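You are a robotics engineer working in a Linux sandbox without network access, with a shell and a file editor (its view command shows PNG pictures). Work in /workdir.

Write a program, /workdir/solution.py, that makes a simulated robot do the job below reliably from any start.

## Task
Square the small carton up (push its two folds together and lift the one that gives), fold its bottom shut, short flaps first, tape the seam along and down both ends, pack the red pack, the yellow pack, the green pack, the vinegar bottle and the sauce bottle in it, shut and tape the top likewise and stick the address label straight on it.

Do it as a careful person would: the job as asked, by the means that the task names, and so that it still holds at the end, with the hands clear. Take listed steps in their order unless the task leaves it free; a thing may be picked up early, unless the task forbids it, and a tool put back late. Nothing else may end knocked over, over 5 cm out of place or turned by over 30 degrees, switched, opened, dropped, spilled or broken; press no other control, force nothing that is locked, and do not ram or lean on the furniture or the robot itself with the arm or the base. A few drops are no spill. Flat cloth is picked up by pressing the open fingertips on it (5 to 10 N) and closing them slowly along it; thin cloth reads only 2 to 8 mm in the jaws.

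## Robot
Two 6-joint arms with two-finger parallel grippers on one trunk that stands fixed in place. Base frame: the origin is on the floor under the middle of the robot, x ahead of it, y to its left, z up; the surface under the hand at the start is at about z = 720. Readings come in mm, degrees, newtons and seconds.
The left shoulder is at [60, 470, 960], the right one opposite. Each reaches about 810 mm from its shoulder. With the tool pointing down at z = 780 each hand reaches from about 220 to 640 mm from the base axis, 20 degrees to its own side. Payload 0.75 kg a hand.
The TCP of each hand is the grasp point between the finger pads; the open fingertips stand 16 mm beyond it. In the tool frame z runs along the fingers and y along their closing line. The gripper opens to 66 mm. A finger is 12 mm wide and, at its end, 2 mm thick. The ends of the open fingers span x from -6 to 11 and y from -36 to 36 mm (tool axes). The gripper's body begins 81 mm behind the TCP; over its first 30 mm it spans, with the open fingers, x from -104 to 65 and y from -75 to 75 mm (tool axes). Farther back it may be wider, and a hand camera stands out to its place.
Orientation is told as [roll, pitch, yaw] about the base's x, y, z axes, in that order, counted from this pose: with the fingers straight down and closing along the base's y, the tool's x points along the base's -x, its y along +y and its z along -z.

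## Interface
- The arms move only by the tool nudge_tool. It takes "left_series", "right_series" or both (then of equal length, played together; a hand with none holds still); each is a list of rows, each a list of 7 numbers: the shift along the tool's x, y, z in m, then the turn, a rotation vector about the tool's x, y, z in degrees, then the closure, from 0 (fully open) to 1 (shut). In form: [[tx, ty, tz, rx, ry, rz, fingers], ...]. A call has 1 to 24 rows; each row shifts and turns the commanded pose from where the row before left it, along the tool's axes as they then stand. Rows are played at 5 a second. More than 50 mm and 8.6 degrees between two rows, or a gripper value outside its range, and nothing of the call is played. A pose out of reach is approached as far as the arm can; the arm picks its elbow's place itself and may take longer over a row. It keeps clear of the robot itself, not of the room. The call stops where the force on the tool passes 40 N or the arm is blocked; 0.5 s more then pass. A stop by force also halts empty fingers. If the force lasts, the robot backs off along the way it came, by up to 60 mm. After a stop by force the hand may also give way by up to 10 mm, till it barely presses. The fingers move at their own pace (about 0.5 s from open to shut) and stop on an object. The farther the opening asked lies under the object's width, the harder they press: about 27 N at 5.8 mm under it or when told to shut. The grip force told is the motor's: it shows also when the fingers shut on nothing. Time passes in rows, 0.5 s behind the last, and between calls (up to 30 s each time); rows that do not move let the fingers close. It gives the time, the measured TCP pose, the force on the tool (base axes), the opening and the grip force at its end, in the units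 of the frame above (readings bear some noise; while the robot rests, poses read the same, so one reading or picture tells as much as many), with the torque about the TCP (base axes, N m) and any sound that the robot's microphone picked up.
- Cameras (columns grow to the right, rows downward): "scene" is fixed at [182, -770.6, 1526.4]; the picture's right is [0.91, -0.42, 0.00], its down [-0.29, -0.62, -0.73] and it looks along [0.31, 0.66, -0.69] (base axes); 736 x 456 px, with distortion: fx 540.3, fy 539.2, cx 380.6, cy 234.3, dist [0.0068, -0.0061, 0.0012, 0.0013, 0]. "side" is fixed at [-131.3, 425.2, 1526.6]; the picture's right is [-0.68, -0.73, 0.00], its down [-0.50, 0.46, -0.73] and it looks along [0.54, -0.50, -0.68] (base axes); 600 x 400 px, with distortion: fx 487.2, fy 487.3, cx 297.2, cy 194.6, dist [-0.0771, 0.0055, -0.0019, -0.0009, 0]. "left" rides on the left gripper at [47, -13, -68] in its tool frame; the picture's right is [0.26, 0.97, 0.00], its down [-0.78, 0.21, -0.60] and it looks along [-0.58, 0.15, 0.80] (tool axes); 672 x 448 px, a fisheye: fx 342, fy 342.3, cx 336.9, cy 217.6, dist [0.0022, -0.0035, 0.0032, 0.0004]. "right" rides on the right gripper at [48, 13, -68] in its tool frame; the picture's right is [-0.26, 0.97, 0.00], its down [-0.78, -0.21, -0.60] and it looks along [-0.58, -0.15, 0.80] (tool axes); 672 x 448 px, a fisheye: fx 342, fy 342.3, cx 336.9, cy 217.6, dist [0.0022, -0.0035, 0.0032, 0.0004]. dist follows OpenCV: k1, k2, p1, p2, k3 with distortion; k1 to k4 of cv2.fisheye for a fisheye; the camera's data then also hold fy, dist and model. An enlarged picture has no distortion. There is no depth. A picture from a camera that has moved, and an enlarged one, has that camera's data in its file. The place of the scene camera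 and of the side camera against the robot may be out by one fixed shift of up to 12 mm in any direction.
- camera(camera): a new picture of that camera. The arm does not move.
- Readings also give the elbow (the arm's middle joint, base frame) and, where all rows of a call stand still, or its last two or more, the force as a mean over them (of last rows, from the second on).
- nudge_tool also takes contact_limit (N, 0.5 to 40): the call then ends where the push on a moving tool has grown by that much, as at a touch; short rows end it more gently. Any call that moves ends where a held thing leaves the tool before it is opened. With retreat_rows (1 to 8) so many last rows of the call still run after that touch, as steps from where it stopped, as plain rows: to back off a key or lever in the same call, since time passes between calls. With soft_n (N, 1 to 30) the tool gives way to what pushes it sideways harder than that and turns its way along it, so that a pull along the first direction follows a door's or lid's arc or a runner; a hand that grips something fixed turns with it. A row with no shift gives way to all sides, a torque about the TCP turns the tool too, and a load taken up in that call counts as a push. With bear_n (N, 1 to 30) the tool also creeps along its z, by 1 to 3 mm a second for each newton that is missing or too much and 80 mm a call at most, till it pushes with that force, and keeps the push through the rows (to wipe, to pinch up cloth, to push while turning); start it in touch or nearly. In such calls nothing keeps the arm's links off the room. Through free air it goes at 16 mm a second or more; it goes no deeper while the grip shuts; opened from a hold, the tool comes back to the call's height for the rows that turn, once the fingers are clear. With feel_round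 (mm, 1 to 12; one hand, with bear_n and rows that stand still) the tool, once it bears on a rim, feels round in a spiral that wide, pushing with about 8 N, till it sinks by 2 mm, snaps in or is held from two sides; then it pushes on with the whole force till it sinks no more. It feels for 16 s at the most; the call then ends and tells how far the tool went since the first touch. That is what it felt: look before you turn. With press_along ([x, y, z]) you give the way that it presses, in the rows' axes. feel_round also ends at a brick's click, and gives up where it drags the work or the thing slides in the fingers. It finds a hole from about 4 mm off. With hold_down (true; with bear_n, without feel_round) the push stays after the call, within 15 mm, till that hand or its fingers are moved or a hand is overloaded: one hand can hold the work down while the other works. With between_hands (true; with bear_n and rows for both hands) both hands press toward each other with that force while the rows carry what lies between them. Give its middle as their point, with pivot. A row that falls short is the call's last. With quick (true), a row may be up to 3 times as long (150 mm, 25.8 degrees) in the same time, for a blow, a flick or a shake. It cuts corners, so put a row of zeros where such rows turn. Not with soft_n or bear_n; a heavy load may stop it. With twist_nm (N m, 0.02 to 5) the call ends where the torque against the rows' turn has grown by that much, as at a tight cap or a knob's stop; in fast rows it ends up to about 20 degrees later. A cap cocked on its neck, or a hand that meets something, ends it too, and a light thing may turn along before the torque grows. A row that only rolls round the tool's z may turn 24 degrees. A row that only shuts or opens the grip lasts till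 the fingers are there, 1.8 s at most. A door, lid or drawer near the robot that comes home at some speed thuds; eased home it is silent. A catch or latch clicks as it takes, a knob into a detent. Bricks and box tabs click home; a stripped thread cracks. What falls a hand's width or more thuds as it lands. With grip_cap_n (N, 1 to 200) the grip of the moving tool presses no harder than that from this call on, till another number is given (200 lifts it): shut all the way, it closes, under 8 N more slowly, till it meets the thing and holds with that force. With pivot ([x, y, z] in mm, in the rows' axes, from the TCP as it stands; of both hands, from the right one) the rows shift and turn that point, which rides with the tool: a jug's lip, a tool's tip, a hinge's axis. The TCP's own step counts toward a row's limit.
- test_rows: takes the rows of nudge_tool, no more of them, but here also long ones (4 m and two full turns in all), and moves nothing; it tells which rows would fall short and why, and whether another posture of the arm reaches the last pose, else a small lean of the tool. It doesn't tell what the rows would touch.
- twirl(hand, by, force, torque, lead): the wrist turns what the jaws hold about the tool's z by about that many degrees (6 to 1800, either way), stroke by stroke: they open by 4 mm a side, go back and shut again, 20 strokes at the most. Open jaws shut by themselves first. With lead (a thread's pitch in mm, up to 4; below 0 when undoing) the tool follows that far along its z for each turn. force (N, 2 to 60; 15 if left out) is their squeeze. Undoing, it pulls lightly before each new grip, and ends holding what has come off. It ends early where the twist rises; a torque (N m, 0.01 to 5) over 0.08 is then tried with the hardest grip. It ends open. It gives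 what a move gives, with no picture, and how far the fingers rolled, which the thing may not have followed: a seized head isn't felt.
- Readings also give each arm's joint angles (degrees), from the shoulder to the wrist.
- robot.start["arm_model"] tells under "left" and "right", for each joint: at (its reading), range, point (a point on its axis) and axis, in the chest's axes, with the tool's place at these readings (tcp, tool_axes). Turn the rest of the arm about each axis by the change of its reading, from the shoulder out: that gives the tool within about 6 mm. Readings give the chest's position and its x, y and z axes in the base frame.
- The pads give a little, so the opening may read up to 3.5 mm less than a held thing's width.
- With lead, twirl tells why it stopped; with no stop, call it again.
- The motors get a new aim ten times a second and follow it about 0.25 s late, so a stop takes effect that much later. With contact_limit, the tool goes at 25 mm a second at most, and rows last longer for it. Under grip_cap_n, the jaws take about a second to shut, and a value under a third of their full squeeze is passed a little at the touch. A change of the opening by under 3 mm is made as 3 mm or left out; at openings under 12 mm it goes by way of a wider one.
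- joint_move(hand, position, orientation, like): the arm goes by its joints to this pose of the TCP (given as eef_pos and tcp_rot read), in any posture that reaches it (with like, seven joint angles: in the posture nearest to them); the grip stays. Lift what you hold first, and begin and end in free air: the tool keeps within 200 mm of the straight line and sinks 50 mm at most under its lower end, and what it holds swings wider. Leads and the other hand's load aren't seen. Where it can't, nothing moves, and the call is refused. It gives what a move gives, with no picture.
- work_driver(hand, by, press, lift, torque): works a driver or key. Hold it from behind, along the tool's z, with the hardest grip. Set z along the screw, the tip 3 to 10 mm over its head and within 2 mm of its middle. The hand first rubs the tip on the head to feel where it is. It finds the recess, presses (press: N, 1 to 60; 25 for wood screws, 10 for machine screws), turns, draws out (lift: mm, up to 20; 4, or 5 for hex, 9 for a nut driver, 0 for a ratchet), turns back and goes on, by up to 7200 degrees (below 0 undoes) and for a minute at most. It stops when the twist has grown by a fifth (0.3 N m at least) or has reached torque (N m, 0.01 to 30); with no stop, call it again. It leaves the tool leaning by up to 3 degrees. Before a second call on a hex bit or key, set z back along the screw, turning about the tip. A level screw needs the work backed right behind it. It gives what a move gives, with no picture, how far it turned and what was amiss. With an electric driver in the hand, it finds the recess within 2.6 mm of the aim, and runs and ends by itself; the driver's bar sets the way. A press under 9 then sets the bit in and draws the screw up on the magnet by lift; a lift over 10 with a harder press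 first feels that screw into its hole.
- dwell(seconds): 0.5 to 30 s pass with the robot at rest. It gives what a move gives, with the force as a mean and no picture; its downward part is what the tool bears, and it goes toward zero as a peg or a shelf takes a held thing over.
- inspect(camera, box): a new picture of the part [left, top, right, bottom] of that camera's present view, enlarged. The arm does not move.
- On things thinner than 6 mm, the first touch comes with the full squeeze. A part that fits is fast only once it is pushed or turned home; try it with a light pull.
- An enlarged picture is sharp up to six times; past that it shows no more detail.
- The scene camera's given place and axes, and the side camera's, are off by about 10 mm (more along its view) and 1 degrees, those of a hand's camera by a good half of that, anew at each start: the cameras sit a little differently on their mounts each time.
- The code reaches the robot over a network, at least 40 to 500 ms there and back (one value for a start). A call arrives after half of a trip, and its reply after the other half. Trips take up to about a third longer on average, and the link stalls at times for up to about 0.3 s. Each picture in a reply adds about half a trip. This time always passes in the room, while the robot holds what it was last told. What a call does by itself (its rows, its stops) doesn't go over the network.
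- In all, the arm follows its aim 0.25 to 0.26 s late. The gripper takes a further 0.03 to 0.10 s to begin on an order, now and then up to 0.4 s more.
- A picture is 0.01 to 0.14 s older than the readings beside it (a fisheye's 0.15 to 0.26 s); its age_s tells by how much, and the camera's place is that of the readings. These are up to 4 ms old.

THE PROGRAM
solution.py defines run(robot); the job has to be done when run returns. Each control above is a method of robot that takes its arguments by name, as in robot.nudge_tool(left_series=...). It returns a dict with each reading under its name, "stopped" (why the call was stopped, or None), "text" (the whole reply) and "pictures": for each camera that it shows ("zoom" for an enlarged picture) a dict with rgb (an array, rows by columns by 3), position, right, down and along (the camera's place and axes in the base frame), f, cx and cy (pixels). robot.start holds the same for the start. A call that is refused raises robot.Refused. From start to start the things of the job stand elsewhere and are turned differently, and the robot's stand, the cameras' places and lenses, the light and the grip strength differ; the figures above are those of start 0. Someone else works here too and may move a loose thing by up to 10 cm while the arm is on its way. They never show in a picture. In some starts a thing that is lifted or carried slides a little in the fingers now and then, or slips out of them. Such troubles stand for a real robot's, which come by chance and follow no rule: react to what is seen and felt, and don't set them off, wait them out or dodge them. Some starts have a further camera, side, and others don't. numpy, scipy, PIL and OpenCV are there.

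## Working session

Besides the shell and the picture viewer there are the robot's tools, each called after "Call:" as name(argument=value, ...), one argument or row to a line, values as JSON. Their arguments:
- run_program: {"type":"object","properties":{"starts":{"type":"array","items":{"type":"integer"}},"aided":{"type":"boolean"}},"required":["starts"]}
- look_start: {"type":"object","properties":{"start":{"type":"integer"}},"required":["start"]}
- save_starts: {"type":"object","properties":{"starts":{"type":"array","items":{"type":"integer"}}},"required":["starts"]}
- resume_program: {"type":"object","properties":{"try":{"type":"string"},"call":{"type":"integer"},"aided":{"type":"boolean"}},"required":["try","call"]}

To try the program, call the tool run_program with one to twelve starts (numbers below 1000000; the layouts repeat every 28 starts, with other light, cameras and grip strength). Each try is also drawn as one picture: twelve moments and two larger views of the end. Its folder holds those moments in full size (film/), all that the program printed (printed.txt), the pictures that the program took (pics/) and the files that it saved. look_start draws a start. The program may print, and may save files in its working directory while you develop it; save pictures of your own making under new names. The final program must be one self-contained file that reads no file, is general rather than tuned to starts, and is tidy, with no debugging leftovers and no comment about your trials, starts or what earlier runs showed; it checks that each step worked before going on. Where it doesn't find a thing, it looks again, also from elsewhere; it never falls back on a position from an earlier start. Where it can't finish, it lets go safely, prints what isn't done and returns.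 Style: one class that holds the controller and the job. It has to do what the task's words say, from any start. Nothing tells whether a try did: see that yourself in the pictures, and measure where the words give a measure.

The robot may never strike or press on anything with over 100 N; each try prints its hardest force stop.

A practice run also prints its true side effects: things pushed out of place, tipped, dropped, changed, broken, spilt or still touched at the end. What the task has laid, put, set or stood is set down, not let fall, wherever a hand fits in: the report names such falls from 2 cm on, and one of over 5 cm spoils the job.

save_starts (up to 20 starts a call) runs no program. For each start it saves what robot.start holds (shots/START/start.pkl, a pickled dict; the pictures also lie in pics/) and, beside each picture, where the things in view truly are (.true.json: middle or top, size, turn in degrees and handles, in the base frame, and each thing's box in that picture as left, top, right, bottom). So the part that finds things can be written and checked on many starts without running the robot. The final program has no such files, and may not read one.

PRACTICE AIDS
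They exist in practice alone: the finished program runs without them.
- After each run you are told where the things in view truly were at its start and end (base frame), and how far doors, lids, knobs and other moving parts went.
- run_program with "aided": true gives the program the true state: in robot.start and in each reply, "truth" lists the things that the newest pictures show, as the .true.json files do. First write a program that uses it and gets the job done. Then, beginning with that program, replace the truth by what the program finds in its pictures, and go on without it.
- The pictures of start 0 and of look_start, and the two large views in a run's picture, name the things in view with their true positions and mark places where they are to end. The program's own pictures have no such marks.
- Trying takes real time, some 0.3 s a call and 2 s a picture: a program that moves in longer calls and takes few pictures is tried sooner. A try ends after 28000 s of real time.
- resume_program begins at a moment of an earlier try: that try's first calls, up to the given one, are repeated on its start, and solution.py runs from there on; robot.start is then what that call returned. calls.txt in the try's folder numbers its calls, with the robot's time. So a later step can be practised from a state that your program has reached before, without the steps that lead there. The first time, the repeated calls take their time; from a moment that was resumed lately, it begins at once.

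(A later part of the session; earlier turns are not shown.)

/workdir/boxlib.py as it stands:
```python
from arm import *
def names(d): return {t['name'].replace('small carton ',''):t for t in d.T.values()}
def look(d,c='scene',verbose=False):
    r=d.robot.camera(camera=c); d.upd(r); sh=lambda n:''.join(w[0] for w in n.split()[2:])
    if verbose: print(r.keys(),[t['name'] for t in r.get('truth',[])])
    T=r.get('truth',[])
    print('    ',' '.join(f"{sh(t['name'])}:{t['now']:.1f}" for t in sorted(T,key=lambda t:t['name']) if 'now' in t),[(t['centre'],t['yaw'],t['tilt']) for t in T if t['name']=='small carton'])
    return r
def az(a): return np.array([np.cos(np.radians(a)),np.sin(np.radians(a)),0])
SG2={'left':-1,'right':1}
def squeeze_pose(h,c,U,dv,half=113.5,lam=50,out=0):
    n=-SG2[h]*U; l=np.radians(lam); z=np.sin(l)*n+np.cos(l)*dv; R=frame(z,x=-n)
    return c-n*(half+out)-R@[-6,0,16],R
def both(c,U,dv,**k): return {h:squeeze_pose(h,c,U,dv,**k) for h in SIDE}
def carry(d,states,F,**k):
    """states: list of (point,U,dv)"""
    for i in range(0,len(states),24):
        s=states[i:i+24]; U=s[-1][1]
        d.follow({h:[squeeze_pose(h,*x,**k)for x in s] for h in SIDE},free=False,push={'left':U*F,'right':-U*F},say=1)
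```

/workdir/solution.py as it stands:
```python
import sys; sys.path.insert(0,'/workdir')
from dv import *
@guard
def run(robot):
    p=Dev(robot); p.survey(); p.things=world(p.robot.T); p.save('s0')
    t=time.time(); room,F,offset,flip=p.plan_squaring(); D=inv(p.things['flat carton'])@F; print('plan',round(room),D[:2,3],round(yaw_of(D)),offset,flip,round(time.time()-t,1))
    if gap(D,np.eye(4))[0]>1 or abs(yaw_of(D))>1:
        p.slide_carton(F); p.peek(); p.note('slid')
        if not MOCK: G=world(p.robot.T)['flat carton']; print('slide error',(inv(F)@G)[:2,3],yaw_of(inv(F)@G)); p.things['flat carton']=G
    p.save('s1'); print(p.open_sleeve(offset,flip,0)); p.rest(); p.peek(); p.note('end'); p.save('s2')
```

Call:
run_program(
  starts=[13,2],
  aided=true,
)

```text
start 13: the program ran to its end; ended at 127 s after 72 calls; force stops 0; side effects: none; picture: runs/063_start13/film.png
truly, at the start (base frame, mm): small carton middle [396.0, 50.0, 722.0], turned -91.0 degrees; red pack middle [400.0, 326.0, 782.0], turned 91.0 degrees; small carton inside top [334.0, 52.0, 798.0], turned -91.0 degrees; yellow pack middle [325.0, 320.0, 782.0], turned 94.0 degrees; green pack middle [250.0, 314.0, 782.0], turned 97.0 degrees; vinegar bottle middle [363.0, 418.0, 772.0], turned 94.0 degrees; sauce bottle middle [273.0, 411.0, 772.0], turned 94.0 degrees; address label middle [442.0, -327.0, 795.0], turned -86.0 degrees; small carton front bottom flap middle [289.0, 53.0, 722.0], turned to 0.0 degrees (shut 90.0, open 0.0); small carton left bottom flap middle [294.0, 88.0, 728.0], turned to 0.0 degrees (shut 90.0, open 0.0); small carton back bottom flap middle [286.0, -97.0, 731.0], turned to 0.0 degrees (shut 90.0, open 0.0); small carton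 left wall middle [396.0, 85.0, 728.0], turned to 2.0 degrees (shut 90.0, open 0.0); small carton back wall middle [392.0, -100.0, 731.0], turned to 178.0 degrees (shut 90.0, open 0.0); small carton right bottom flap middle [289.0, -132.0, 724.0], turned to -0.0 degrees (shut 90.0, open 0.0); sampler tray middle [322.0, 360.0, 727.0], turned 94.0 degrees; small carton right wall middle [391.0, -135.0, 724.0], turned to 2.0 degrees (shut 90.0, open 0.0)
truly, at the end (base frame, mm): small carton middle [406.0, -6.0, 722.0], turned -88.0 degrees; red pack middle [400.0, 326.0, 782.0], turned 91.0 degrees; small carton inside top [344.0, -8.0, 798.0], turned -88.0 degrees; yellow pack middle [325.0, 320.0, 782.0], turned 94.0 degrees; green pack middle [250.0, 314.0, 782.0], turned 97.0 degrees; vinegar bottle middle [363.0, 418.0, 772.0], turned 94.0 degrees; sauce bottle middle [273.0, 411.0, 772.0], turned 94.0 degrees; address label middle [442.0, -327.0, 795.0], turned -86.0 degrees; label feeder middle [468.0, -325.0, 757.0], turned -86.0 degrees; sampler tray middle [322.0, 360.0, 727.0], turned 94.0 degrees; small carton right bottom flap middle [310.0, -194.0, 724.0], turned to -0.0 degrees (shut 90.0, open 0.0); small carton back bottom flap middle [305.0, -159.0, 731.0], turned to 0.1 degrees (shut 90.0, open 0.0); small carton right wall middle [412.0, -191.0, 724.0], turned to 2.0 degrees (shut 90.0, open 0.0); red tape gun middle [492.0, -480.0, 749.0], turned 11.0 degrees; small carton back wall middle [411.0, -156.0, 731.0], turned to 178.0 degrees (shut 90.0, open 0.0)
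truly, parts that move: small carton front bottom flap turns from 90 (shut) to 0 (open) degrees: 0 at the start, 0 to 0.1 on the way, 0.1 at the end; small carton left bottom flap turns from 90 (shut) to 0 (open) degrees: 0 at the start, 0 to 0 on the way, 0 at the end; small carton back bottom flap turns from 90 (shut) to 0 (open) degrees: 0 at the start, 0 to 0.1 on the way, 0.1 at the end; small carton left wall turns from 90 (shut) to 0 (open) degrees: 2 at the start, 2 to 2 on the way, 2 at the end; small carton back wall turns from 90 (shut) to 0 (open) degrees: 178 at the start, 178 to 178 on the way, 178 at the end; small carton right bottom flap turns from 90 (shut) to 0 (open) degrees: -0 at the start, -0.1 to -0 on the way, -0 at the end; small carton right wall turns from 90 (shut) to 0 (open) degrees: 2 at the start, 2 to 2 on the way, 2 at the end; small carton back top flap turns from 90 (shut) to 0 (open) degrees: 0 at the start, 0 to 0.1 on the way, 0.1 at the end

start 2: the program ran to its end; ended at 137 s after 79 calls; force stops 0; side effects: none; picture: runs/063_start2/film.png
truly, at the start (base frame, mm): small carton middle [447.0, -24.0, 722.0], turned -80.0 degrees; red pack middle [625.0, 317.0, 782.0], turned 148.0 degrees; small carton inside top [386.0, -35.0, 798.0], turned -80.0 degrees; yellow pack middle [589.0, 252.0, 782.0], turned 151.0 degrees; green pack middle [553.0, 186.0, 782.0], turned 154.0 degrees; vinegar bottle middle [528.0, 337.0, 772.0], turned 151.0 degrees; sauce bottle middle [484.0, 258.0, 772.0], turned 151.0 degrees; address label middle [553.0, -359.0, 795.0], turned -77.0 degrees; small carton left bottom flap middle [340.0, -8.0, 728.0], turned to 0.0 degrees (shut 90.0, open 0.0); small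 carton front bottom flap middle [343.0, -43.0, 722.0], turned to 0.0 degrees (shut 90.0, open 0.0); small carton back bottom flap middle [369.0, -191.0, 731.0], turned to 0.0 degrees (shut 90.0, open 0.0); small carton left wall middle [441.0, 10.0, 728.0], turned to 2.0 degrees (shut 90.0, open 0.0); small carton back wall middle [473.0, -172.0, 731.0], turned to 178.0 degrees (shut 90.0, open 0.0); small carton right bottom flap middle [379.0, -224.0, 724.0], turned to -0.0 degrees (shut 90.0, open 0.0); small carton right wall middle [480.0, -207.0, 724.0], turned to 2.0 degrees (shut 90.0, open 0.0); small carton left top flap middle [542.0, 28.0, 728.0], turned to 0.0 degrees (shut 90.0, open 0.0)
truly, at the end (base frame, mm): small carton middle [425.0, -46.0, 722.0], turned -80.0 degrees; red pack middle [625.0, 317.0, 782.0], turned 148.0 degrees; small carton inside top [364.0, -57.0, 798.0], turned -80.0 degrees; yellow pack middle [589.0, 252.0, 782.0], turned 151.0 degrees; green pack middle [553.0, 186.0, 782.0], turned 154.0 degrees; vinegar bottle middle [528.0, 337.0, 772.0], turned 151.0 degrees; sauce bottle middle [484.0, 258.0, 772.0], turned 151.0 degrees; address label middle [554.0, -360.0, 795.0], turned -77.0 degrees; small carton right bottom flap middle [358.0, -246.0, 724.0], turned to 0.1 degrees (shut 90.0, open 0.0); small carton back bottom flap middle [348.0, -213.0, 731.0], turned to 0.1 degrees (shut 90.0, open 0.0); small carton right wall middle [459.0, -228.0, 724.0], turned to 2.0 degrees (shut 90.0, open 0.0); small carton back wall middle [452.0, -193.0, 731.0], turned to 178.0 degrees (shut 90.0, open 0.0); label feeder middle [579.0, -354.0, 757.0], turned -77.0 degrees; sampler tray middle [554.0, 271.0, 727.0], turned 151.0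 degrees
truly, parts that move: small carton left bottom flap turns from 90 (shut) to 0 (open) degrees: 0 at the start, 0 to 0 on the way, 0 at the end; small carton front bottom flap turns from 90 (shut) to 0 (open) degrees: 0 at the start, 0 to 0.2 on the way, 0.2 at the end; small carton back bottom flap turns from 90 (shut) to 0 (open) degrees: 0 at the start, 0 to 0.1 on the way, 0.1 at the end; small carton left wall turns from 90 (shut) to 0 (open) degrees: 2 at the start, 2 to 2 on the way, 2 at the end; small carton back wall turns from 90 (shut) to 0 (open) degrees: 178 at the start, 178 to 178 on the way, 178 at the end; small carton right bottom flap turns from 90 (shut) to 0 (open) degrees: -0 at the start, -0 to 0.1 on the way, 0.1 at the end; small carton right wall turns from 90 (shut) to 0 (open) degrees: 2 at the start, 2 to 2 on the way, 2 at the end; small carton left top flap turns from 90 (shut) to 0 (open) degrees: 0 at the start, 0 to 0 on the way, 0 at the end
```

```bash
cd /workdir; cat runs/063_start13/log.txt; cat runs/063_start2/log.txt
```

```text
zero [ 0.1  0.5 -0.4 -0.7  2.1 -2.7] [ 1.2  0.6 -0.1 -2.4 -0.  -0.6]
SAVED s0 call 33 t 40
plan 18 [0. 0.] 0 -25 1 5.3
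SAVED s1 call 33 t 40
touch t80 l e[1.4 0.5 2.2] F[-6 -6  5] r e[-1.9  0.3  0.7] F[ 4 -3  1] | lw:2 rw:2 c[396, 50, 722] -91 0
9 t84 l e[7.2 1.1 4.8] F[-21   0   9] r e[-2.4 -1.9  0.2] F[17  5 -2] | lw:2 rw:2 c[395, 50, 727] -92 3
16 t86 l e[ 41.9 -28.    9. ] F[-2 -3  1] r e[-36.1 -27.7   7.1] F[-2  0 -2] | lw:2 rw:2 c[395, 49, 722] -90 0
24 t88 l e[ 36.6 -20.6  11.2] F[-3 -3  1] r e[-32.5 -20.    6.8] F[-1  1 -3] | lw:2 rw:2 c[395, 49, 722] -90 0
34 t89 l e[ 26.7 -13.9   8.2] F[-2 -3  2] r e[-23.9 -11.3   6.9] F[-1  0 -4] | lw:2 rw:2 c[395, 49, 722] -90 0
46 t91 l e[15.6 -5.6  7. ] F[-4 -5  5] r e[-13.2  -6.6   3.5] F[ 0 -1 -3] | lw:2 rw:2 c[396, 47, 722] -90 0
60 t93 l e[ 8.4 -1.7  7.8] F[-7 -5  9] r e[-7.  -2.   1.9] F[ 0  0 -3] | lw:2 rw:2 c[401, 25, 722] -89 0
74 t94 l e[3.2 3.2 8.7] F[-6 -2  9] r e[-4.9 -1.9  1.6] F[ 1  0 -3] | lw:2 rw:2 c[406, -3, 722] -88 0
88 t96 l e[-2.4 12.1 10.8] F[-4 -1  8] r e[-1.6  0.7  0.7] F[ 3 -2  0] | lw:2 rw:2 c[406, -7, 722] -88 0
135 t105 l e[-0.3  1.   4. ] F[ 2  3 -1] r e[-1.2 -0.2  0.3] F[ 4 -3  1] | lw:2 rw:2 c[406, -6, 722] -88 0
True
end t126 l e[ 1.3 -2.8 -0.4] F[0 2 1] r e[5.1 4.4 1.2] F[-1  1  1] | rw:2 c[406, -6, 722] -88 0
SAVED s2 call 72 t 126
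zero [ 2.7  0.6 -0.5 -5.7 -1.8 -0.2] [-1.4  0.3 -0.3  2.2  2.3  4. ]
SAVED s0 call 33 t 41
plan 22 [  0. -40.] -6 0 -1 1.9
slid t73 l e[-1.  -1.9 -2.8] F[ 1  0 -3] r e[-3.2  0.6 -0.5] F[-1  0 -3] | lw:2 rw:2 c[419, -29, 722] -85 0
slide error [-0.7  5. ] 0.9999999999999875
SAVED s1 call 42 t 73
touch t92 l e[ 1.3 -2.5  0.9] F[-7 -6  4] r e[-2.5  2.   0.2] F[ 4 -3  2] | lw:2 rw:2 c[418, -24, 722] -84 0
9 t96 l e[ 5.1 -2.   3.4] F[-21  -2   9] r e[-2.6  0.7  0.8] F[16  5 -3] | lw:2 rw:2 c[418, -26, 727] -85 3
16 t98 l e[ 38.  -31.2  12.6] F[-3 -3  1] r e[-45.4 -17.9   3.8] F[-2  3 -3] | lw:2 rw:2 c[424, -28, 722] -81 0
24 t100 l e[ 36.6 -29.1  13.2] F[-4 -3  1] r e[-46.6 -17.7   4. ] F[-1  0 -3] | lw:2 rw:2 c[424, -28, 722] -81 0
34 t102 l e[ 26.7 -24.    9.4] F[-4 -4  2] r e[-34.  -10.1   3.8] F[ 0  1 -3] | lw:2 rw:2 c[424, -28, 722] -81 0
46 t103 l e[ 16.4 -15.7   7.1] F[-5 -5  4] r e[-19.7  -4.7   2.8] F[-1 -1 -3] | lw:2 rw:2 c[424, -29, 722] -81 0
60 t105 l e[ 9.7 -7.3  7.7] F[-6 -5  8] r e[-10.7  -1.8   1.4] F[ 0  0 -4] | lw:2 rw:2 c[435, -50, 722] -81 0
74 t107 l e[1.1 2.4 9.8] F[-10  -5  11] r e[-5.4 -0.2  1.2] F[ 0  1 -3] | lw:2 rw:2 c[436, -52, 722] -81 0
88 t108 l e[-2.1 10.8 11.6] F[-11  -5  13] r e[-3.4  1.   3. ] F[ 1 -2 -1] | lw:2 rw:2 c[435, -56, 722] -79 0
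135 t118 l e[-1.4 -0.4 -2.5] F[4 5 0] r e[-2.3  1.7 -0.3] F[ 2 -4  0] | lw:2 rw:2 c[425, -46, 722] -80 0
True
end t136 l e[ 0.9  3.6 -0.6] F[ 2 -2  4] r e[ 3.2 -0.9  0.8] F[-1 -1  3] | rw:2 c[425, -46, 722] -80 0
SAVED s2 call 79 t 136
```

```bash
cd /workdir; cat plan.py; cat runs/030_start*/solution.py; cat runs/030_start*/log.txt | cut -c1-200
```

```text
from boxlib import *
import itertools
def solve(h,poses,branch):
    """joint path through the poses, starting on wrist branch +1/-1"""
    q=ik(h,*poses[0])
    if q is None: return None
    if branch<0:
        w=lambda x:(x+180)%360-180
        q=np.array([*q[:3],w(q[3]+180),-q[4],w(q[5]+180)])
    Q=[q]
    for p,R in poses[1:]:
        n=ik(h,p,R,q)
        if n is None: return None
        n[[3,5]]=q[[3,5]]+(n[[3,5]]-q[[3,5]]+180)%360-180
        q=n; Q.append(q)
    return np.array(Q)
def margin(Q):
    if Q is None: return -999
    m=np.minimum(Q-LO,HI-Q); m[:,2]=np.minimum(m[:,2],Q[:,2]-18)
    jump=np.abs(np.diff(Q,axis=0)).max() if len(Q)>1 else 0
    return min(m.min(),np.abs(Q[:,4]).min()+5,40-jump)
def boxpts(x,y,z,n=(2,2,2)): return np.array(list(itertools.product(*[np.linspace(*r,k) for r,k in zip((x,y,z),n)])))
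BODY=np.vstack([boxpts((-22,22),(-77,77),(-102,-75),(2,5,2)),boxpts((-104,-58),(-23,23),(-140,-97)),boxpts((45,65),(-22,22),(-95,-68)),boxpts((-32,32),(-32,32),(-230,-110),(2,2,4))])
def sdf(P,c,R,half):
    d=np.abs((P-c)@R)-half
    return np.linalg.norm(np.maximum(d,0),axis=-1)+np.minimum(d.max(-1),0)
def sq(h,c,U,dv,lam,half=113.5,out=0):
    n=-SG2[h]*U; l=np.radians(abs(lam)); z=np.sin(l)*n+np.cos(l)*dv; R=frame(z,x=-n*np.sign(lam))
    return c-n*(half+out)-R@[-6 if lam>0 else 11,0,16],R
def tilt(U,a): return -Z*np.cos(np.radians(a))+np.cross(Z,U)*np.sin(np.radians(a))
def dense(P,k=3): return [P[0]]+[(a[0]+(b[0]-a[0])*t,a[1]@rv(logR(a[1].T@b[1])*t)) for a,b in zip(P,P[1:]) for t in np.arange(1,k+1)/k]
def enter(d,h,poses):
    poses=dense(poses)
    Q=max((solve(h,poses,b) for b in(1,-1)),key=margin); print(h,'margin',margin(Q),Q[0],Q[-1])
    assert margin(Q)>0
    d.jmove(h,*poses[0],like=Q[0]); d.say([h])
def tumble(d,c,yaw0,c1,yaw1,zend,off=(0,25),F=7,ll=55,dl=20,lr=45,dr=(0,20)):
    U=az(yaw0); o=np.cross(Z,U)*off[0]+Z*off[1]; c=np.array(c,float); top=np.array([*c1,900.])
    def P(ctr,k,out=0):
        Uk=az(yaw0+(yaw1-yaw0)*k); Q=Rz((yaw1-yaw0)*k)@rv(U*-90*k); p=ctr+Q@o
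        return {'left':sq('left',p,Uk,tilt(Uk,dl-90*k),ll,out=out),'right':sq('right',p,Uk,tilt(Uk,dr[0]+(dr[1]-dr[0])*k),lr,out=out)}
    end=np.array([*c1,zend])
    A=[P(c+Z*z,0,25) for z in np.linspace(140,0,7)]; B=[P(c,0,x) for x in (18,12,7,3,0)]
    C=[P(c+(top-c)*k,0) for k in np.linspace(.1,1,10)]; D=[P(top,k) for k in np.linspace(0,1,25)[1:]]
    E=[P(top+(end-top)*k,1) for k in np.linspace(0,1,11)[1:]]; G=[P(end,1,x) for x in (5,12,22,35)]+[P(end+Z*z,1,35) for z in(20,45,70)]
    for h in SIDE: enter(d,h,[p[h] for p in A+B+C+D+E+G])
    def go(S,F,U,**k): d.follow({h:[p[h] for p in S] for h in SIDE},push={'left':U*F,'right':-U*F},say=1,**k)
    go(A,0,U,grips={'left':0,'right':1}); go(B,0,U,free=False); go(B[-1:]*4,F,U,free=False); look(d)
    go(C,F,U,free=False); go(D,F,az(yaw1),free=False); look(d); go(E,F,az(yaw1),free=False); go(E[-1:]*4,0,U,free=False); look(d)
    go(G,0,U,free=False); look(d)
def park(d,hands=SIDE):
    d.to(**{h:(np.array([330,300.*SIDE[h],1080]),None) for h in hands})
    for h in hands: d.jmove(h,np.array([300,300.*SIDE[h],1100]),R0,like=np.array([40,0,80,0,90,40.]))
def boxpose(d):
    N=names(d); a,b=np.array(N['left wall']['centre']),np.array(N['right wall']['centre']); U=unit((b-a)*[1,1,0]); return (a+b)/2,U,np.cross(Z,U)
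def flap_path(hinge,n,R,angles,rho,tip=(2,0,16),gap=5):
    out=[]
    for th in angles:
        t=np.radians(th); r=np.interp(th,*rho); p=hinge+r*(np.sin(t)*n+np.cos(t)*Z)+gap*(np.sin(t)*Z-np.cos(t)*n)
        out.append((p-R@np.array(tip,float),R))
    return out
def lean(n,a,side=0):
    """hand pointing down, leaning its tip toward n by a and toward Z x n by side; camera outward"""
    return frame(-Z+n*np.tan(np.radians(a))+np.cross(Z,n)*np.tan(np.radians(side)),x=-n)
def report(d,U,W,end='bottom',tag=''):
    d.upd(d.robot.camera(camera='side')); N=names(d); s=''
    for h in SIDE:
        p,R=d.pose(h); f=np.array(d.r[h+'_force']); e2=p-d.des[h][0]
        s+=f" {h[0]} e{np.array([e2@U,e2@W,e2[2]])} F{np.array([f@U,f@W,f[2]])}"
    print(tag,f"t{d.r['t']:.0f}",s,'| short',*[N[f'{h} {end} flap']['now'] for h in SIDE],'long',*[N[f'{h} {end} flap']['now'] for h in('front','back')],'shear',N['left wall']['now'],'at',boxpose(d)[0][:2],N['small carton']['yaw'],N['small carton']['tilt'])
FLIP={'left':False,'right':False}
def straddle(h,c,U,n,psi,g,al=25,u=78,w=50,z=-6):
    s=SG2[h]; zz=-s*U*np.cos(np.radians(al))-Z*np.sin(np.radians(al)); up=unit(Z-zz*zz[2])
    yo=-n*np.cos(np.radians(psi))+up*np.sin(np.radians(psi)); R=frame(zz,y=yo)
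    if (R[:,0]@(up+n)>0)!=FLIP[h]: R=R@Rz(180)
    return c+s*U*u-n*(75-w)+Z*(68+z)-R@[-3 if FLIP[h] else 8,0,16]+yo*(g/2+1),R
def compliance(h,q):
    J=jac(h,q)[:3]; return J@np.diag(1/KP)@J.T*1000
def fold(d,h,hinge,n,pose,th0,th1,rho,f0=0,fmax=14,step=9,radial=.4,rep=None,grip=None):
    """pose(th)->(R,tip); closed-loop arc"""
    f=f0; th=th0
    for i in range(30):
        th=min(th+step,th1); t=np.radians(th); R,tip=pose(th); nv=np.cos(t)*n-np.sin(t)*Z; rv_=np.sin(t)*n+np.cos(t)*Z
        p=hinge+rho*rv_-2*nv-R@tip
        f=max(f,np.interp(th,[0,12],[0,5]))
        d.to(**{h:(p,R)},n=2,free=False,push={h:f*(nv-radial*rv_)},grips=grip and {h:grip(th)})
        q,Q=d.pose(h); x=q+Q@tip+2*nv-hinge; thm=np.degrees(np.arctan2(x@n,x[2])); lag=(p-q)@nv
        if th>0: f=np.clip(f+.7*lag/(nv@compliance(h,d.q(h))@nv),0,fmax)
        print(f'   th {th:.0f} meas {thm:.0f} rho {np.hypot(x@n,x[2]):.0f} lag {lag:.1f} f {f:.1f}',end=' ')
        if rep: rep()
        if thm>th1-3 or d.r['stopped']: return f
        th=min(th,thm+3)
def movebox(d,c,yaw0,c1,yaw1,F=12,z=20,ll=50,dl=(10,10),lr=40,dr=(20,30)):
    c=np.array(c,float); end=np.array([*c1,c[2]-3])
    def P(ctr,k,out=0):
        Uk=az(yaw0+(yaw1-yaw0)*k); p=ctr+Z*z
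        return {'left':sq('left',p,Uk,tilt(Uk,dl[0]+(dl[1]-dl[0])*k),ll,out=out),'right':sq('right',p,Uk,tilt(Uk,dr[0]+(dr[1]-dr[0])*k),lr,out=out)}
    A=[P(c+Z*z,0,25) for z in np.linspace(140,0,7)]; B=[P(c,0,x) for x in (18,12,7,3,0)]
    C=[P(c+Z*z,0) for z in (5,10,15,20)]; D=[P(c+(end-c)*k+Z*20,k) for k in np.linspace(0,1,13)[1:]]
    E=[P(end+Z*z,1) for z in (15,10,5,0)]; G=[P(end,1,x) for x in (5,12,22,35)]+[P(end+Z*z,1,35) for z in(20,45,70,100)]
    for h in SIDE: enter(d,h,[p[h] for p in A+B+C+D+E+G])
    def go(S,F,U,**k): d.follow({h:[p[h] for p in S] for h in SIDE},push={'left':U*F,'right':-U*F},say=1,**k)
    U=az(yaw0); U1=az(yaw1)
    go(A,0,U,grips={'left':0,'right':0}); go(B,0,U,free=False); go(B[-1:]*4,F,U,free=False); look(d)
    go(C,F,U,free=False); go(D,F,U1,free=False); look(d); go(E,F,U1,free=False); go(E[-1:]*4,0,U,free=False); look(d)
    go(G,0,U,free=False); look(d)
def jline(h,qa,qb):
    S=[fk(h,qa+(qb-qa)*k) for k in np.linspace(0,1,41)]
    n=int(np.ceil(40*max(max(np.linalg.norm(a[0]-b[0])/36,np.linalg.norm(logR(a[1].T@b[1]))/6.5) for a,b in zip(S,S[1:]))))
    return [fk(h,qa+(qb-qa)*k) for k in np.linspace(0,1,max(n,1)+1)[1:]]
def glide(d,h,p,R,**k):
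    qa=d.qd[h]; qb=ik(h,p,R,qa); d.follow({h:jline(h,qa,qb)},**k)
import sys,os; sys.path.insert(0,'/workdir')
from arm import *
def run(robot):
    tolog(); st,r,u,w=pickle.load(open('/workdir/st026.pkl','rb')); d=Bot(robot,st)
    tr=np.array([2,-33,16.])
    def P(th,out=0,up=0,lr=8):
        t=np.radians(th); RR=frame(rv(w*lr)@-Z,y=-u)
        return r+u*(150*np.cos(t)+out)+Z*(150*(np.sin(t)-1)+up+5)-RR@tr,RR
    def now(): return d.T['small carton left wall']['now']
    a=90
    for top,hold in ((136,2),(136,4),(136,8),(136,16)):
        d.follow({'right':[P(th) for th in np.linspace(a+2,top,14)]},free=False,push={'right':-u*1-Z*2},say=1); print(top,hold); ang(d)
        if hold: d.r=robot.dwell(seconds=hold); ang(d)
        d.follow({'right':[P(th,5,4) for th in np.arange(top,85,-5)]},free=False,push={'right':u*0})
        d.to(right=P(80,8,12),free=False); d.to(right=P(70,8,25),free=False); look(d); a=now()
        d.to(right=P(a,14,20),free=False); d.to(right=P(a,14,0),free=False); d.to(right=P(a,0,0),free=False)
    d.by(right=u*10+Z*20); d.by(right=Z*100); look(d)
    pickle.dump((d.state(),u,w),open('/workdir/st030.pkl','wb'))
t37 r p[397.2 -70.9 854.5] e[1.3 0.8 5. ] er[ 0.5 -0.6 -0.1] F[-3.6 -5.   5.7] w66.0 g0 q[48 35 78  6 60 46]
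136 2
     bbf:0.0 btf:0.0 bw:45.0 ftf:0.0 lw:135.0 rbf:-0.0 rtf:-0.0 rw:135.0 [([394.0, -98.0, 722.0], -90.0, 0)]
     bbf:0.0 btf:0.0 bw:45.0 ftf:0.0 lw:135.0 rbf:-0.0 rtf:-0.0 rw:135.0 [([394.0, -98.0, 722.0], -90.0, 0)]
     fbf:1.0 lw:135.0 rw:85.8 [([394.0, -98.0, 722.0], -90.0, 0)]
t51 r p[399.5 -74.4 853.9] e[ 3.6 -2.7  4.4] er[ 0.1 -0.7 -0.1] F[4.6 3.7 4.5] w66.0 g0 q[48 35 78  6 60 46]
136 4
     bbf:0.0 btf:0.0 bw:45.0 ftf:0.1 lw:135.0 rbf:-0.0 rtf:-0.0 rw:135.0 [([394.0, -102.0, 722.0], -88.0, 0)]
     bbf:0.0 btf:0.0 bw:45.0 ftf:0.1 lw:135.0 rbf:-0.0 rtf:-0.0 rw:135.0 [([394.0, -102.0, 722.0], -88.0, 0)]
     fbf:0.9 lw:135.0 rw:92.1 [([394.0, -102.0, 722.0], -88.0, 0)]
t67 r p[401.6 -75.2 854. ] e[ 5.7 -3.5  4.5] er[ 0.1 -0.9 -0.1] F[3.9 1.6 5.1] w66.0 g0 q[47 36 78  5 60 46]
136 8
     bbf:0.0 btf:0.0 bw:45.0 ftf:0.1 lw:135.0 rbf:-0.0 rtf:-0.0 rw:135.0 [([396.0, -103.0, 722.0], -87.0, 0)]
     bbf:0.0 btf:0.0 bw:45.0 ftf:0.1 lw:135.0 rbf:-0.0 rtf:-0.0 rw:135.0 [([396.0, -103.0, 722.0], -87.0, 0)]
     fbf:0.9 lw:135.0 rw:92.3 [([396.0, -103.0, 722.0], -88.0, 0)]
t87 r p[401.3 -74.1 854.2] e[ 5.4 -2.4  4.7] er[ 0.2 -0.8  0.2] F[4.3 2.4 5.1] w66.0 g0 q[47 36 77  6 60 46]
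136 16
     bbf:0.0 btf:0.0 bw:45.0 fbf:0.9 ftf:0.1 lw:135.0 rbf:-0.0 rtf:-0.0 rw:135.0 [([401.0, -101.0, 722.0], -87.0, 0)]
     bbf:0.0 btf:0.0 bw:45.0 fbf:0.9 ftf:0.1 lw:135.0 rbf:0.0 rtf:0.0 rw:135.0 [([401.0, -101.0, 722.0], -87.0, 0)]
     fbf:0.9 lw:135.0 rw:92.3 [([401.0, -101.0, 722.0], -87.0, 0)]
     fbf:0.9 lw:92.5 rw:92.5 [([403.0, -86.0, 722.0], -88.0, 0)]
```

```bash
cd /workdir; cat tools/exp026.py; cut -c1-200 runs/026_start*/log.txt | head -70
```

```text
import sys,os; sys.path.insert(0,'/workdir')
from arm import *
def run(robot):
    tolog(); d=Bot(robot); d.home(); hl=1.5; hr=9
    c=d.T['small carton']; C=np.array(c['centre'],float); a=np.radians(c['yaw']); u=np.array([np.cos(a),np.sin(a),0]); w=np.cross(Z,u)
    L=C-110*u+w*45; Rr=C+260*u; L[2]=Rr[2]=720
    tl=np.array([2,-2,16.]); tr=np.array([2,-33,16.])
    def P(l,r,ll=30,lr=10):
        RL=frame(rv(w*-ll)@-Z,y=-u); RR=frame(rv(w*lr)@-Z,y=-u)
        return dict(left=(l-RL@tl,RL),right=(r-RR@tr,RR))
    def tips():
        a,A=d.pose('left'); b,B=d.pose('right'); return a+A@tl,b+B@tr
    d.to(**P(L-u*14+Z*70,Rr+u*14+Z*70),n=4,grips={'left':1}); d.to(**P(L-u*14+Z*25,Rr+u*14+Z*25));d.to(**P(L-u*14+Z*15,Rr+u*14+Z*15));d.to(**P(L-u*14+Z*10,Rr+u*14+Z*10))
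    d.to(**P(L-u*14+Z*-3,Rr+u*14+Z*-3),free=False,step=4)
    zl,zr=[t[2]-720 for t in tips()]; print('table',zl,zr)
    L=L+Z*(zl+hl); Rr=Rr+Z*(zr+hr)
    d.to(**P(L-u*14+Z*8,Rr+u*14+Z*8))
    d.to(**P(L-u*10,Rr+u*10),step=5)
    d.to(**P(L,Rr),n=4,free=False,push={'left':u*2,'right':-u*2}); t=tips(); print(t)
    d.to(**P(L,Rr),n=3,free=False,push={'left':u*10,'right':-u*10})
    d.to(**P(L,Rr+Z*18),n=4,free=False)
    d.to(**P(L,Rr+Z*18),n=4,free=False,push={'left':u*25,'right':-u*25}); ang(d)
    def at(th):
        t=np.radians(th); return L+u*(150*(1-np.cos(t))),Rr+Z*(150*np.sin(t)-5.2)
    for th,F,ll,lr in ((11,20,30,13),(16,16,30,15),(25,12,30,15),(40,7,30,15),(55,4,30,15),(70,3,35,12),(80,2,42,10),(88,2,47,10)):
        d.to(**P(*at(th),ll=ll,lr=lr),n=5,free=False,push={'left':u*F,'right':-u*F},say=1); print(th,tips()); ang(d)
    l,r=at(88)
    d.to(right=P(l,r-Z*6,lr=8)['right'],n=4,free=False,push={'right':-u*2-Z*7},say=1); ang(d)
    d.to(left=P(l-u*25+Z*15,r,ll=47)['left'],free=False,push={'left':u*0}); ang(d)
    d.to(left=([400,230,1000],R0),free=False); ang(d)
    pickle.dump((d.state(),r-Z*6,u,w),open('/workdir/st.pkl','wb'))
    d.cam('scene')
    for th in range(100,131,10):
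        t=np.radians(th); d.to(right=P(l,r-Z*6+u*150*np.cos(t)+Z*150*(np.sin(t)-1),lr=8)['right'],n=3,free=False,push={'right':-u*1-Z*3},say=1); print(th); ang(d)
    d.cam('scene')
    for th in (120,110,100,90):
        t=np.radians(th); d.to(right=P(l,r+u*(150*np.cos(t)+5)+Z*(150*(np.sin(t)-1)+4),lr=8)['right'],n=3,free=False,push={'right':u*0}); print(th); ang(d)
    d.by(right=u*25+Z*5);ang(d); d.by(right=Z*60); ang(d); d.r=robot.dwell(seconds=10); ang(d); d.cam('scene')
table 1.3641089574568923 2.1407373084017536
(array([443.5, 160.4, 724.2]), array([ 391.2, -210.3,  731.2]))
     bbf:0.0 btf:0.0 bw:171.6 ftf:0.0 ltf:0.0 lw:8.4 rbf:-0.0 rw:8.4 [([397.0, 50.0, 722.0], -92.0, 0)]
t18 l p[448.9 168.3 737.2] e[3.9 2.2 1.5] er[-0.2 -0.1  0.6] F[-0.3 20.7  2.6] w0.0 g24 q[ 27  43  98  50  36 -14]
t18 r p[ 385.9 -178.2  773.5] e[-8.1  3.2 -4.1] er[-0.4  0.8 -0.6] F[  1.4 -14.3  -1.3] w66.0 g0 q[ 37  31 106  17  37  26]
11 (array([446.9, 158.5, 724.4]), array([ 382.8, -206.8,  750.7]))
     bbf:0.0 btf:0.0 bw:170.7 ftf:0.0 ltf:0.0 lw:9.3 rbf:-0.0 rw:9.3 [([396.0, 50.0, 722.0], -94.0, 0)]
t19 l p[450.2 167.6 737.4] e[5.2 4.5 1.7] er[-0.2 -0.1  1. ] F[ 0.3 14.9 -0.1] w0.0 g24 q[ 27  43  98  50  36 -13]
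t19 r p[ 387.6 -178.2  787.9] e[-6.3  4.1 -3.4] er[ 0.   0.7 -0.2] F[  2.1 -10.3  -2.1] w66.0 g0 q[ 36  29 107  20  38  22]
16 (array([448.2, 157.8, 724.6]), array([ 384.7, -205.9,  763.9]))
     bbf:0.0 btf:0.0 bw:166.5 ftf:0.0 ltf:0.0 lw:13.5 rbf:-0.0 rw:13.5 [([398.0, 49.0, 723.0], -94.0, 0)]
t21 l p[451.2 162.8 737. ] e[6.4 8.  1.3] er[-0.1  0.2  1.5] F[-3.2 15.4  4.3] w0.0 g24 q[ 28  43  97  49  36 -11]
t21 r p[ 391.4 -180.2  811.2] e[-2.5  2.1 -2.1] er[ 0.1  0.3 -0. ] F[ -2.5 -11.5  -3.2] w66.0 g0 q[ 36  26 106  19  41  23]
25 (array([449.2, 153. , 724.2]), array([ 388.8, -207.9,  787.2]))
     bbf:0.0 btf:0.0 bw:166.5 ftf:0.0 ltf:0.0 lw:13.5 rbf:-0.0 rw:13.5 [([399.0, 44.0, 729.0], -93.0, 4)]
t22 l p[456.4 149.9 736.9] e[11.9 16.1  1.2] er[ 0.1 -0.3  1.7] F[-3.6 15.5  4.1] w0.0 g24 q[29 44 94 48 35 -8]
t22 r p[ 394.7 -185.1  845. ] e[ 0.8 -2.8 -1.4] er[-0.1  0.3 -0.4] F[-2.  -8.7 -1.5] w66.0 g0 q[ 35  22 105  17  46  25]
40 (array([454.6, 140.2, 724. ]), array([ 391.9, -212.8,  821.1]))
     bbf:0.0 btf:0.0 bw:166.8 ftf:0.0 ltf:0.0 lw:13.3 rbf:-0.0 rw:13.3 [([404.0, 32.0, 740.0], -93.0, 10)]
t24 l p[465.3 132.7 737.2] e[21.3 27.8  1.5] er[ 0.3 -0.6  2.6] F[-5.9 17.5  8. ] w0.0 g24 q[31 46 90 45 36 -3]
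t24 r p[ 399.9 -192.7  871.6] e[  6.  -10.4  -1.2] er[-0.5  0.2 -1.2] F[ -1.5 -10.1   0.6] w66.0 g0 q[ 34  19 103  15  50  27]
55 (array([463.7, 123. , 724.3]), array([ 396.7, -220.5,  847.9]))
     bbf:0.0 btf:0.0 bw:167.0 ftf:0.0 ltf:0.0 lw:13.0 rbf:-0.0 rw:13.0 [([412.0, 18.0, 748.0], -94.0, 14)]
t26 l p[459.7  90.6 734.7] e[16.3 19.3 -0.1] er[ 0.1 -0.5  2.1] F[-2.4  6.8  0.8] w0.0 g24 q[34 49 86 54 35 -8]
t26 r p[ 397.8 -188.3  890. ] e[ 3.8 -7.3  0.6] er[-0.4  0.  -0.8] F[ 0.3 -3.8 -0.8] w66.0 g0 q[ 36  18 100  11  55  32]
70 (array([458. ,  79.8, 722.7]), array([ 394.9, -217.3,  867.7]))
     bbf:-0.0 btf:-0.0 bw:125.1 ftf:0.0 ltf:0.0 lw:55.0 rbf:-0.0 rw:54.9 [([406.0, -31.0, 729.0], -94.0, 4)]
t27 l p[442.5  50.1 733.3] e[-0.5  2.7 -0.1] er[0.2 0.3 0.3] F[-2.7  4.8  0.2] w0.0 g24 q[ 37  52  84  67  36 -17]
t27 r p[ 396.2 -180.6  899.7] e[ 2.2 -0.3  4.6] er[ 0.4 -0.5 -0.2] F[-3.6 -5.6  0.8] w66.0 g0 q[37 18 98  9 58 34]
80 (array([440.3,  38. , 722.7]), array([ 393.8, -210.1,  878. ]))
     bbf:0.0 btf:0.0 bw:100.2 ftf:0.0 ltf:0.0 lw:79.8 rbf:-0.0 rw:79.8 [([394.0, -77.0, 725.0], -90.0, 1)]
t29 l p[442.9  30.4 732.5] e[0.3 2.9 0.2] er[ 0.1  0.2 -0. ] F[-3.2  6.   0.7] w0.0 g25 q[ 37  54  82  75  38 -24]
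t29 r p[ 395.  -178.8  901.2] e[1.  1.5 3.9] er[ 0.4 -0.4  0. ] F[ 0.2 -1.6 -1.3] w66.0 g0 q[37 18 98  9 58 34]
88 (array([440.6,  17.4, 723. ]), array([ 392.6, -208.3,  879.5]))
     bbf:0.0 btf:0.0 bw:91.3 ftf:0.0 ltf:0.0 lw:88.7 rbf:-0.0 rw:88.7 [([394.0, -97.0, 725.0], -91.0, 1)]
t30 r p[ 397.  -179.4  895.6] e[3.  0.1 5.3] er[ 0.3 -0.9  0.2] F[-2.4 -4.2 14.7] w66.0 g0 q[38 19 97  7 58 36]
     bbf:0.0 btf:0.0 bw:89.9 ftf:0.0 ltf:0.0 lw:90.1 rbf:-0.0 rw:90.1 [([394.0, -98.0, 723.0], -91.0, 1)]
     bbf:0.0 btf:0.0 bw:90.6 lbf:0.0 ltf:0.0 lw:89.4 rbf:-0.0 rw:89.4 [([394.0, -98.0, 722.0], -90.0, 0)]
     bbf:0.0 btf:0.0 bw:90.4 ftf:0.0 lw:89.6 rbf:-0.0 rw:89.6 [([394.0, -98.0, 722.0], -90.0, 0)]
t35 r p[ 397.1 -153.2  894. ] e[2.7 0.3 6. ] er[ 0.2 -0.8  0.4] F[-1.  -1.9  9.2] w66.0 g0 q[41 22 92  7 60 38]
100
     bbf:0.0 btf:0.0 bw:80.7 ftf:0.0 lw:99.3 rbf:-0.0 rtf:-0.0 rw:99.3 [([394.0, -98.0, 722.0], -90.0, 0)]
t36 r p[ 397.3 -126.1  887.8] e[2.4 2.2 6.6] er[ 0.5 -1.1  0.3] F[-1.2 -0.5  6.4] w65.7 g0 q[43 26 88  6 60 41]
110
     bbf:0.0 btf:0.0 bw:69.9 ftf:0.0 lw:110.1 rbf:-0.0 rtf:-0.0 rw:110.1 [([394.0, -98.0, 722.0], -90.0, 0)]
t38 r p[ 397.3 -100.3  876.1] e[2.  4.3 5.9] er[ 0.6 -1.1  0.3] F[-0.8 -0.5  6.3] w65.7 g0 q[46 30 84  6 60 44]
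120
     bbf:0.0 btf:0.0 bw:59.0 ftf:0.0 lw:121.0 rbf:-0.0 rtf:-0.0 rw:121.0 [([394.0, -98.0, 722.0], -90.0, 0)]
t39 r p[390.9 -76.2 859. ] e[-4.8  6.9  3.8] er[ 0.4 -0.7  1. ] F[-2.8 -0.4  4.9] w65.7 g0 q[48 34 80  6 60 45]
130
     bbf:0.0 btf:0.0 bw:47.3 fbf:1.0 lw:132.7 rbf:-0.0 rtf:-0.0 rw:132.7 [([394.0, -98.0, 722.0], -90.0, 0)]
120
     bbf:0.0 btf:0.0 bw:62.7 ftf:0.0 lw:117.3 rbf:-0.0 rtf:-0.0 rw:117.3 [([393.0, -102.0, 722.0], -90.0, 0)]
110
     bbf:0.0 btf:0.0 bw:72.1 ftf:0.0 lw:107.9 rbf:-0.0 rtf:-0.0 rw:107.9 [([393.0, -102.0, 722.0], -90.0, 0)]
100
     bbf:0.0 btf:0.0 bw:82.3 ftf:0.0 lw:97.7 rbf:-0.0 rtf:-0.0 rw:97.7 [([394.0, -101.0, 722.0], -90.0, 0)]
90
     bbf:0.0 btf:0.0 bw:92.0 lw:88.0 rbf:-0.0 rtf:-0.0 rw:88.0 [([394.0, -101.0, 722.0], -90.0, 0)]
     bbf:0.0 btf:0.0 bw:103.2 lw:76.8 rbf:-0.0 rtf:-0.0 rw:76.8 [([394.0, -101.0, 722.0], -90.0, 0)]
     bbf:0.0 btf:0.0 bw:104.9 lw:75.1 rbf:-0.0 rtf:-0.0 rw:75.1 [([394.0, -101.0, 722.0], -90.0, 0)]
     bbf:0.0 btf:0.0 bw:104.9 lw:75.1 rbf:-0.0 rtf:-0.0 rw:75.1 [([394.0, -101.0, 722.0], -90.0, 0)]
```

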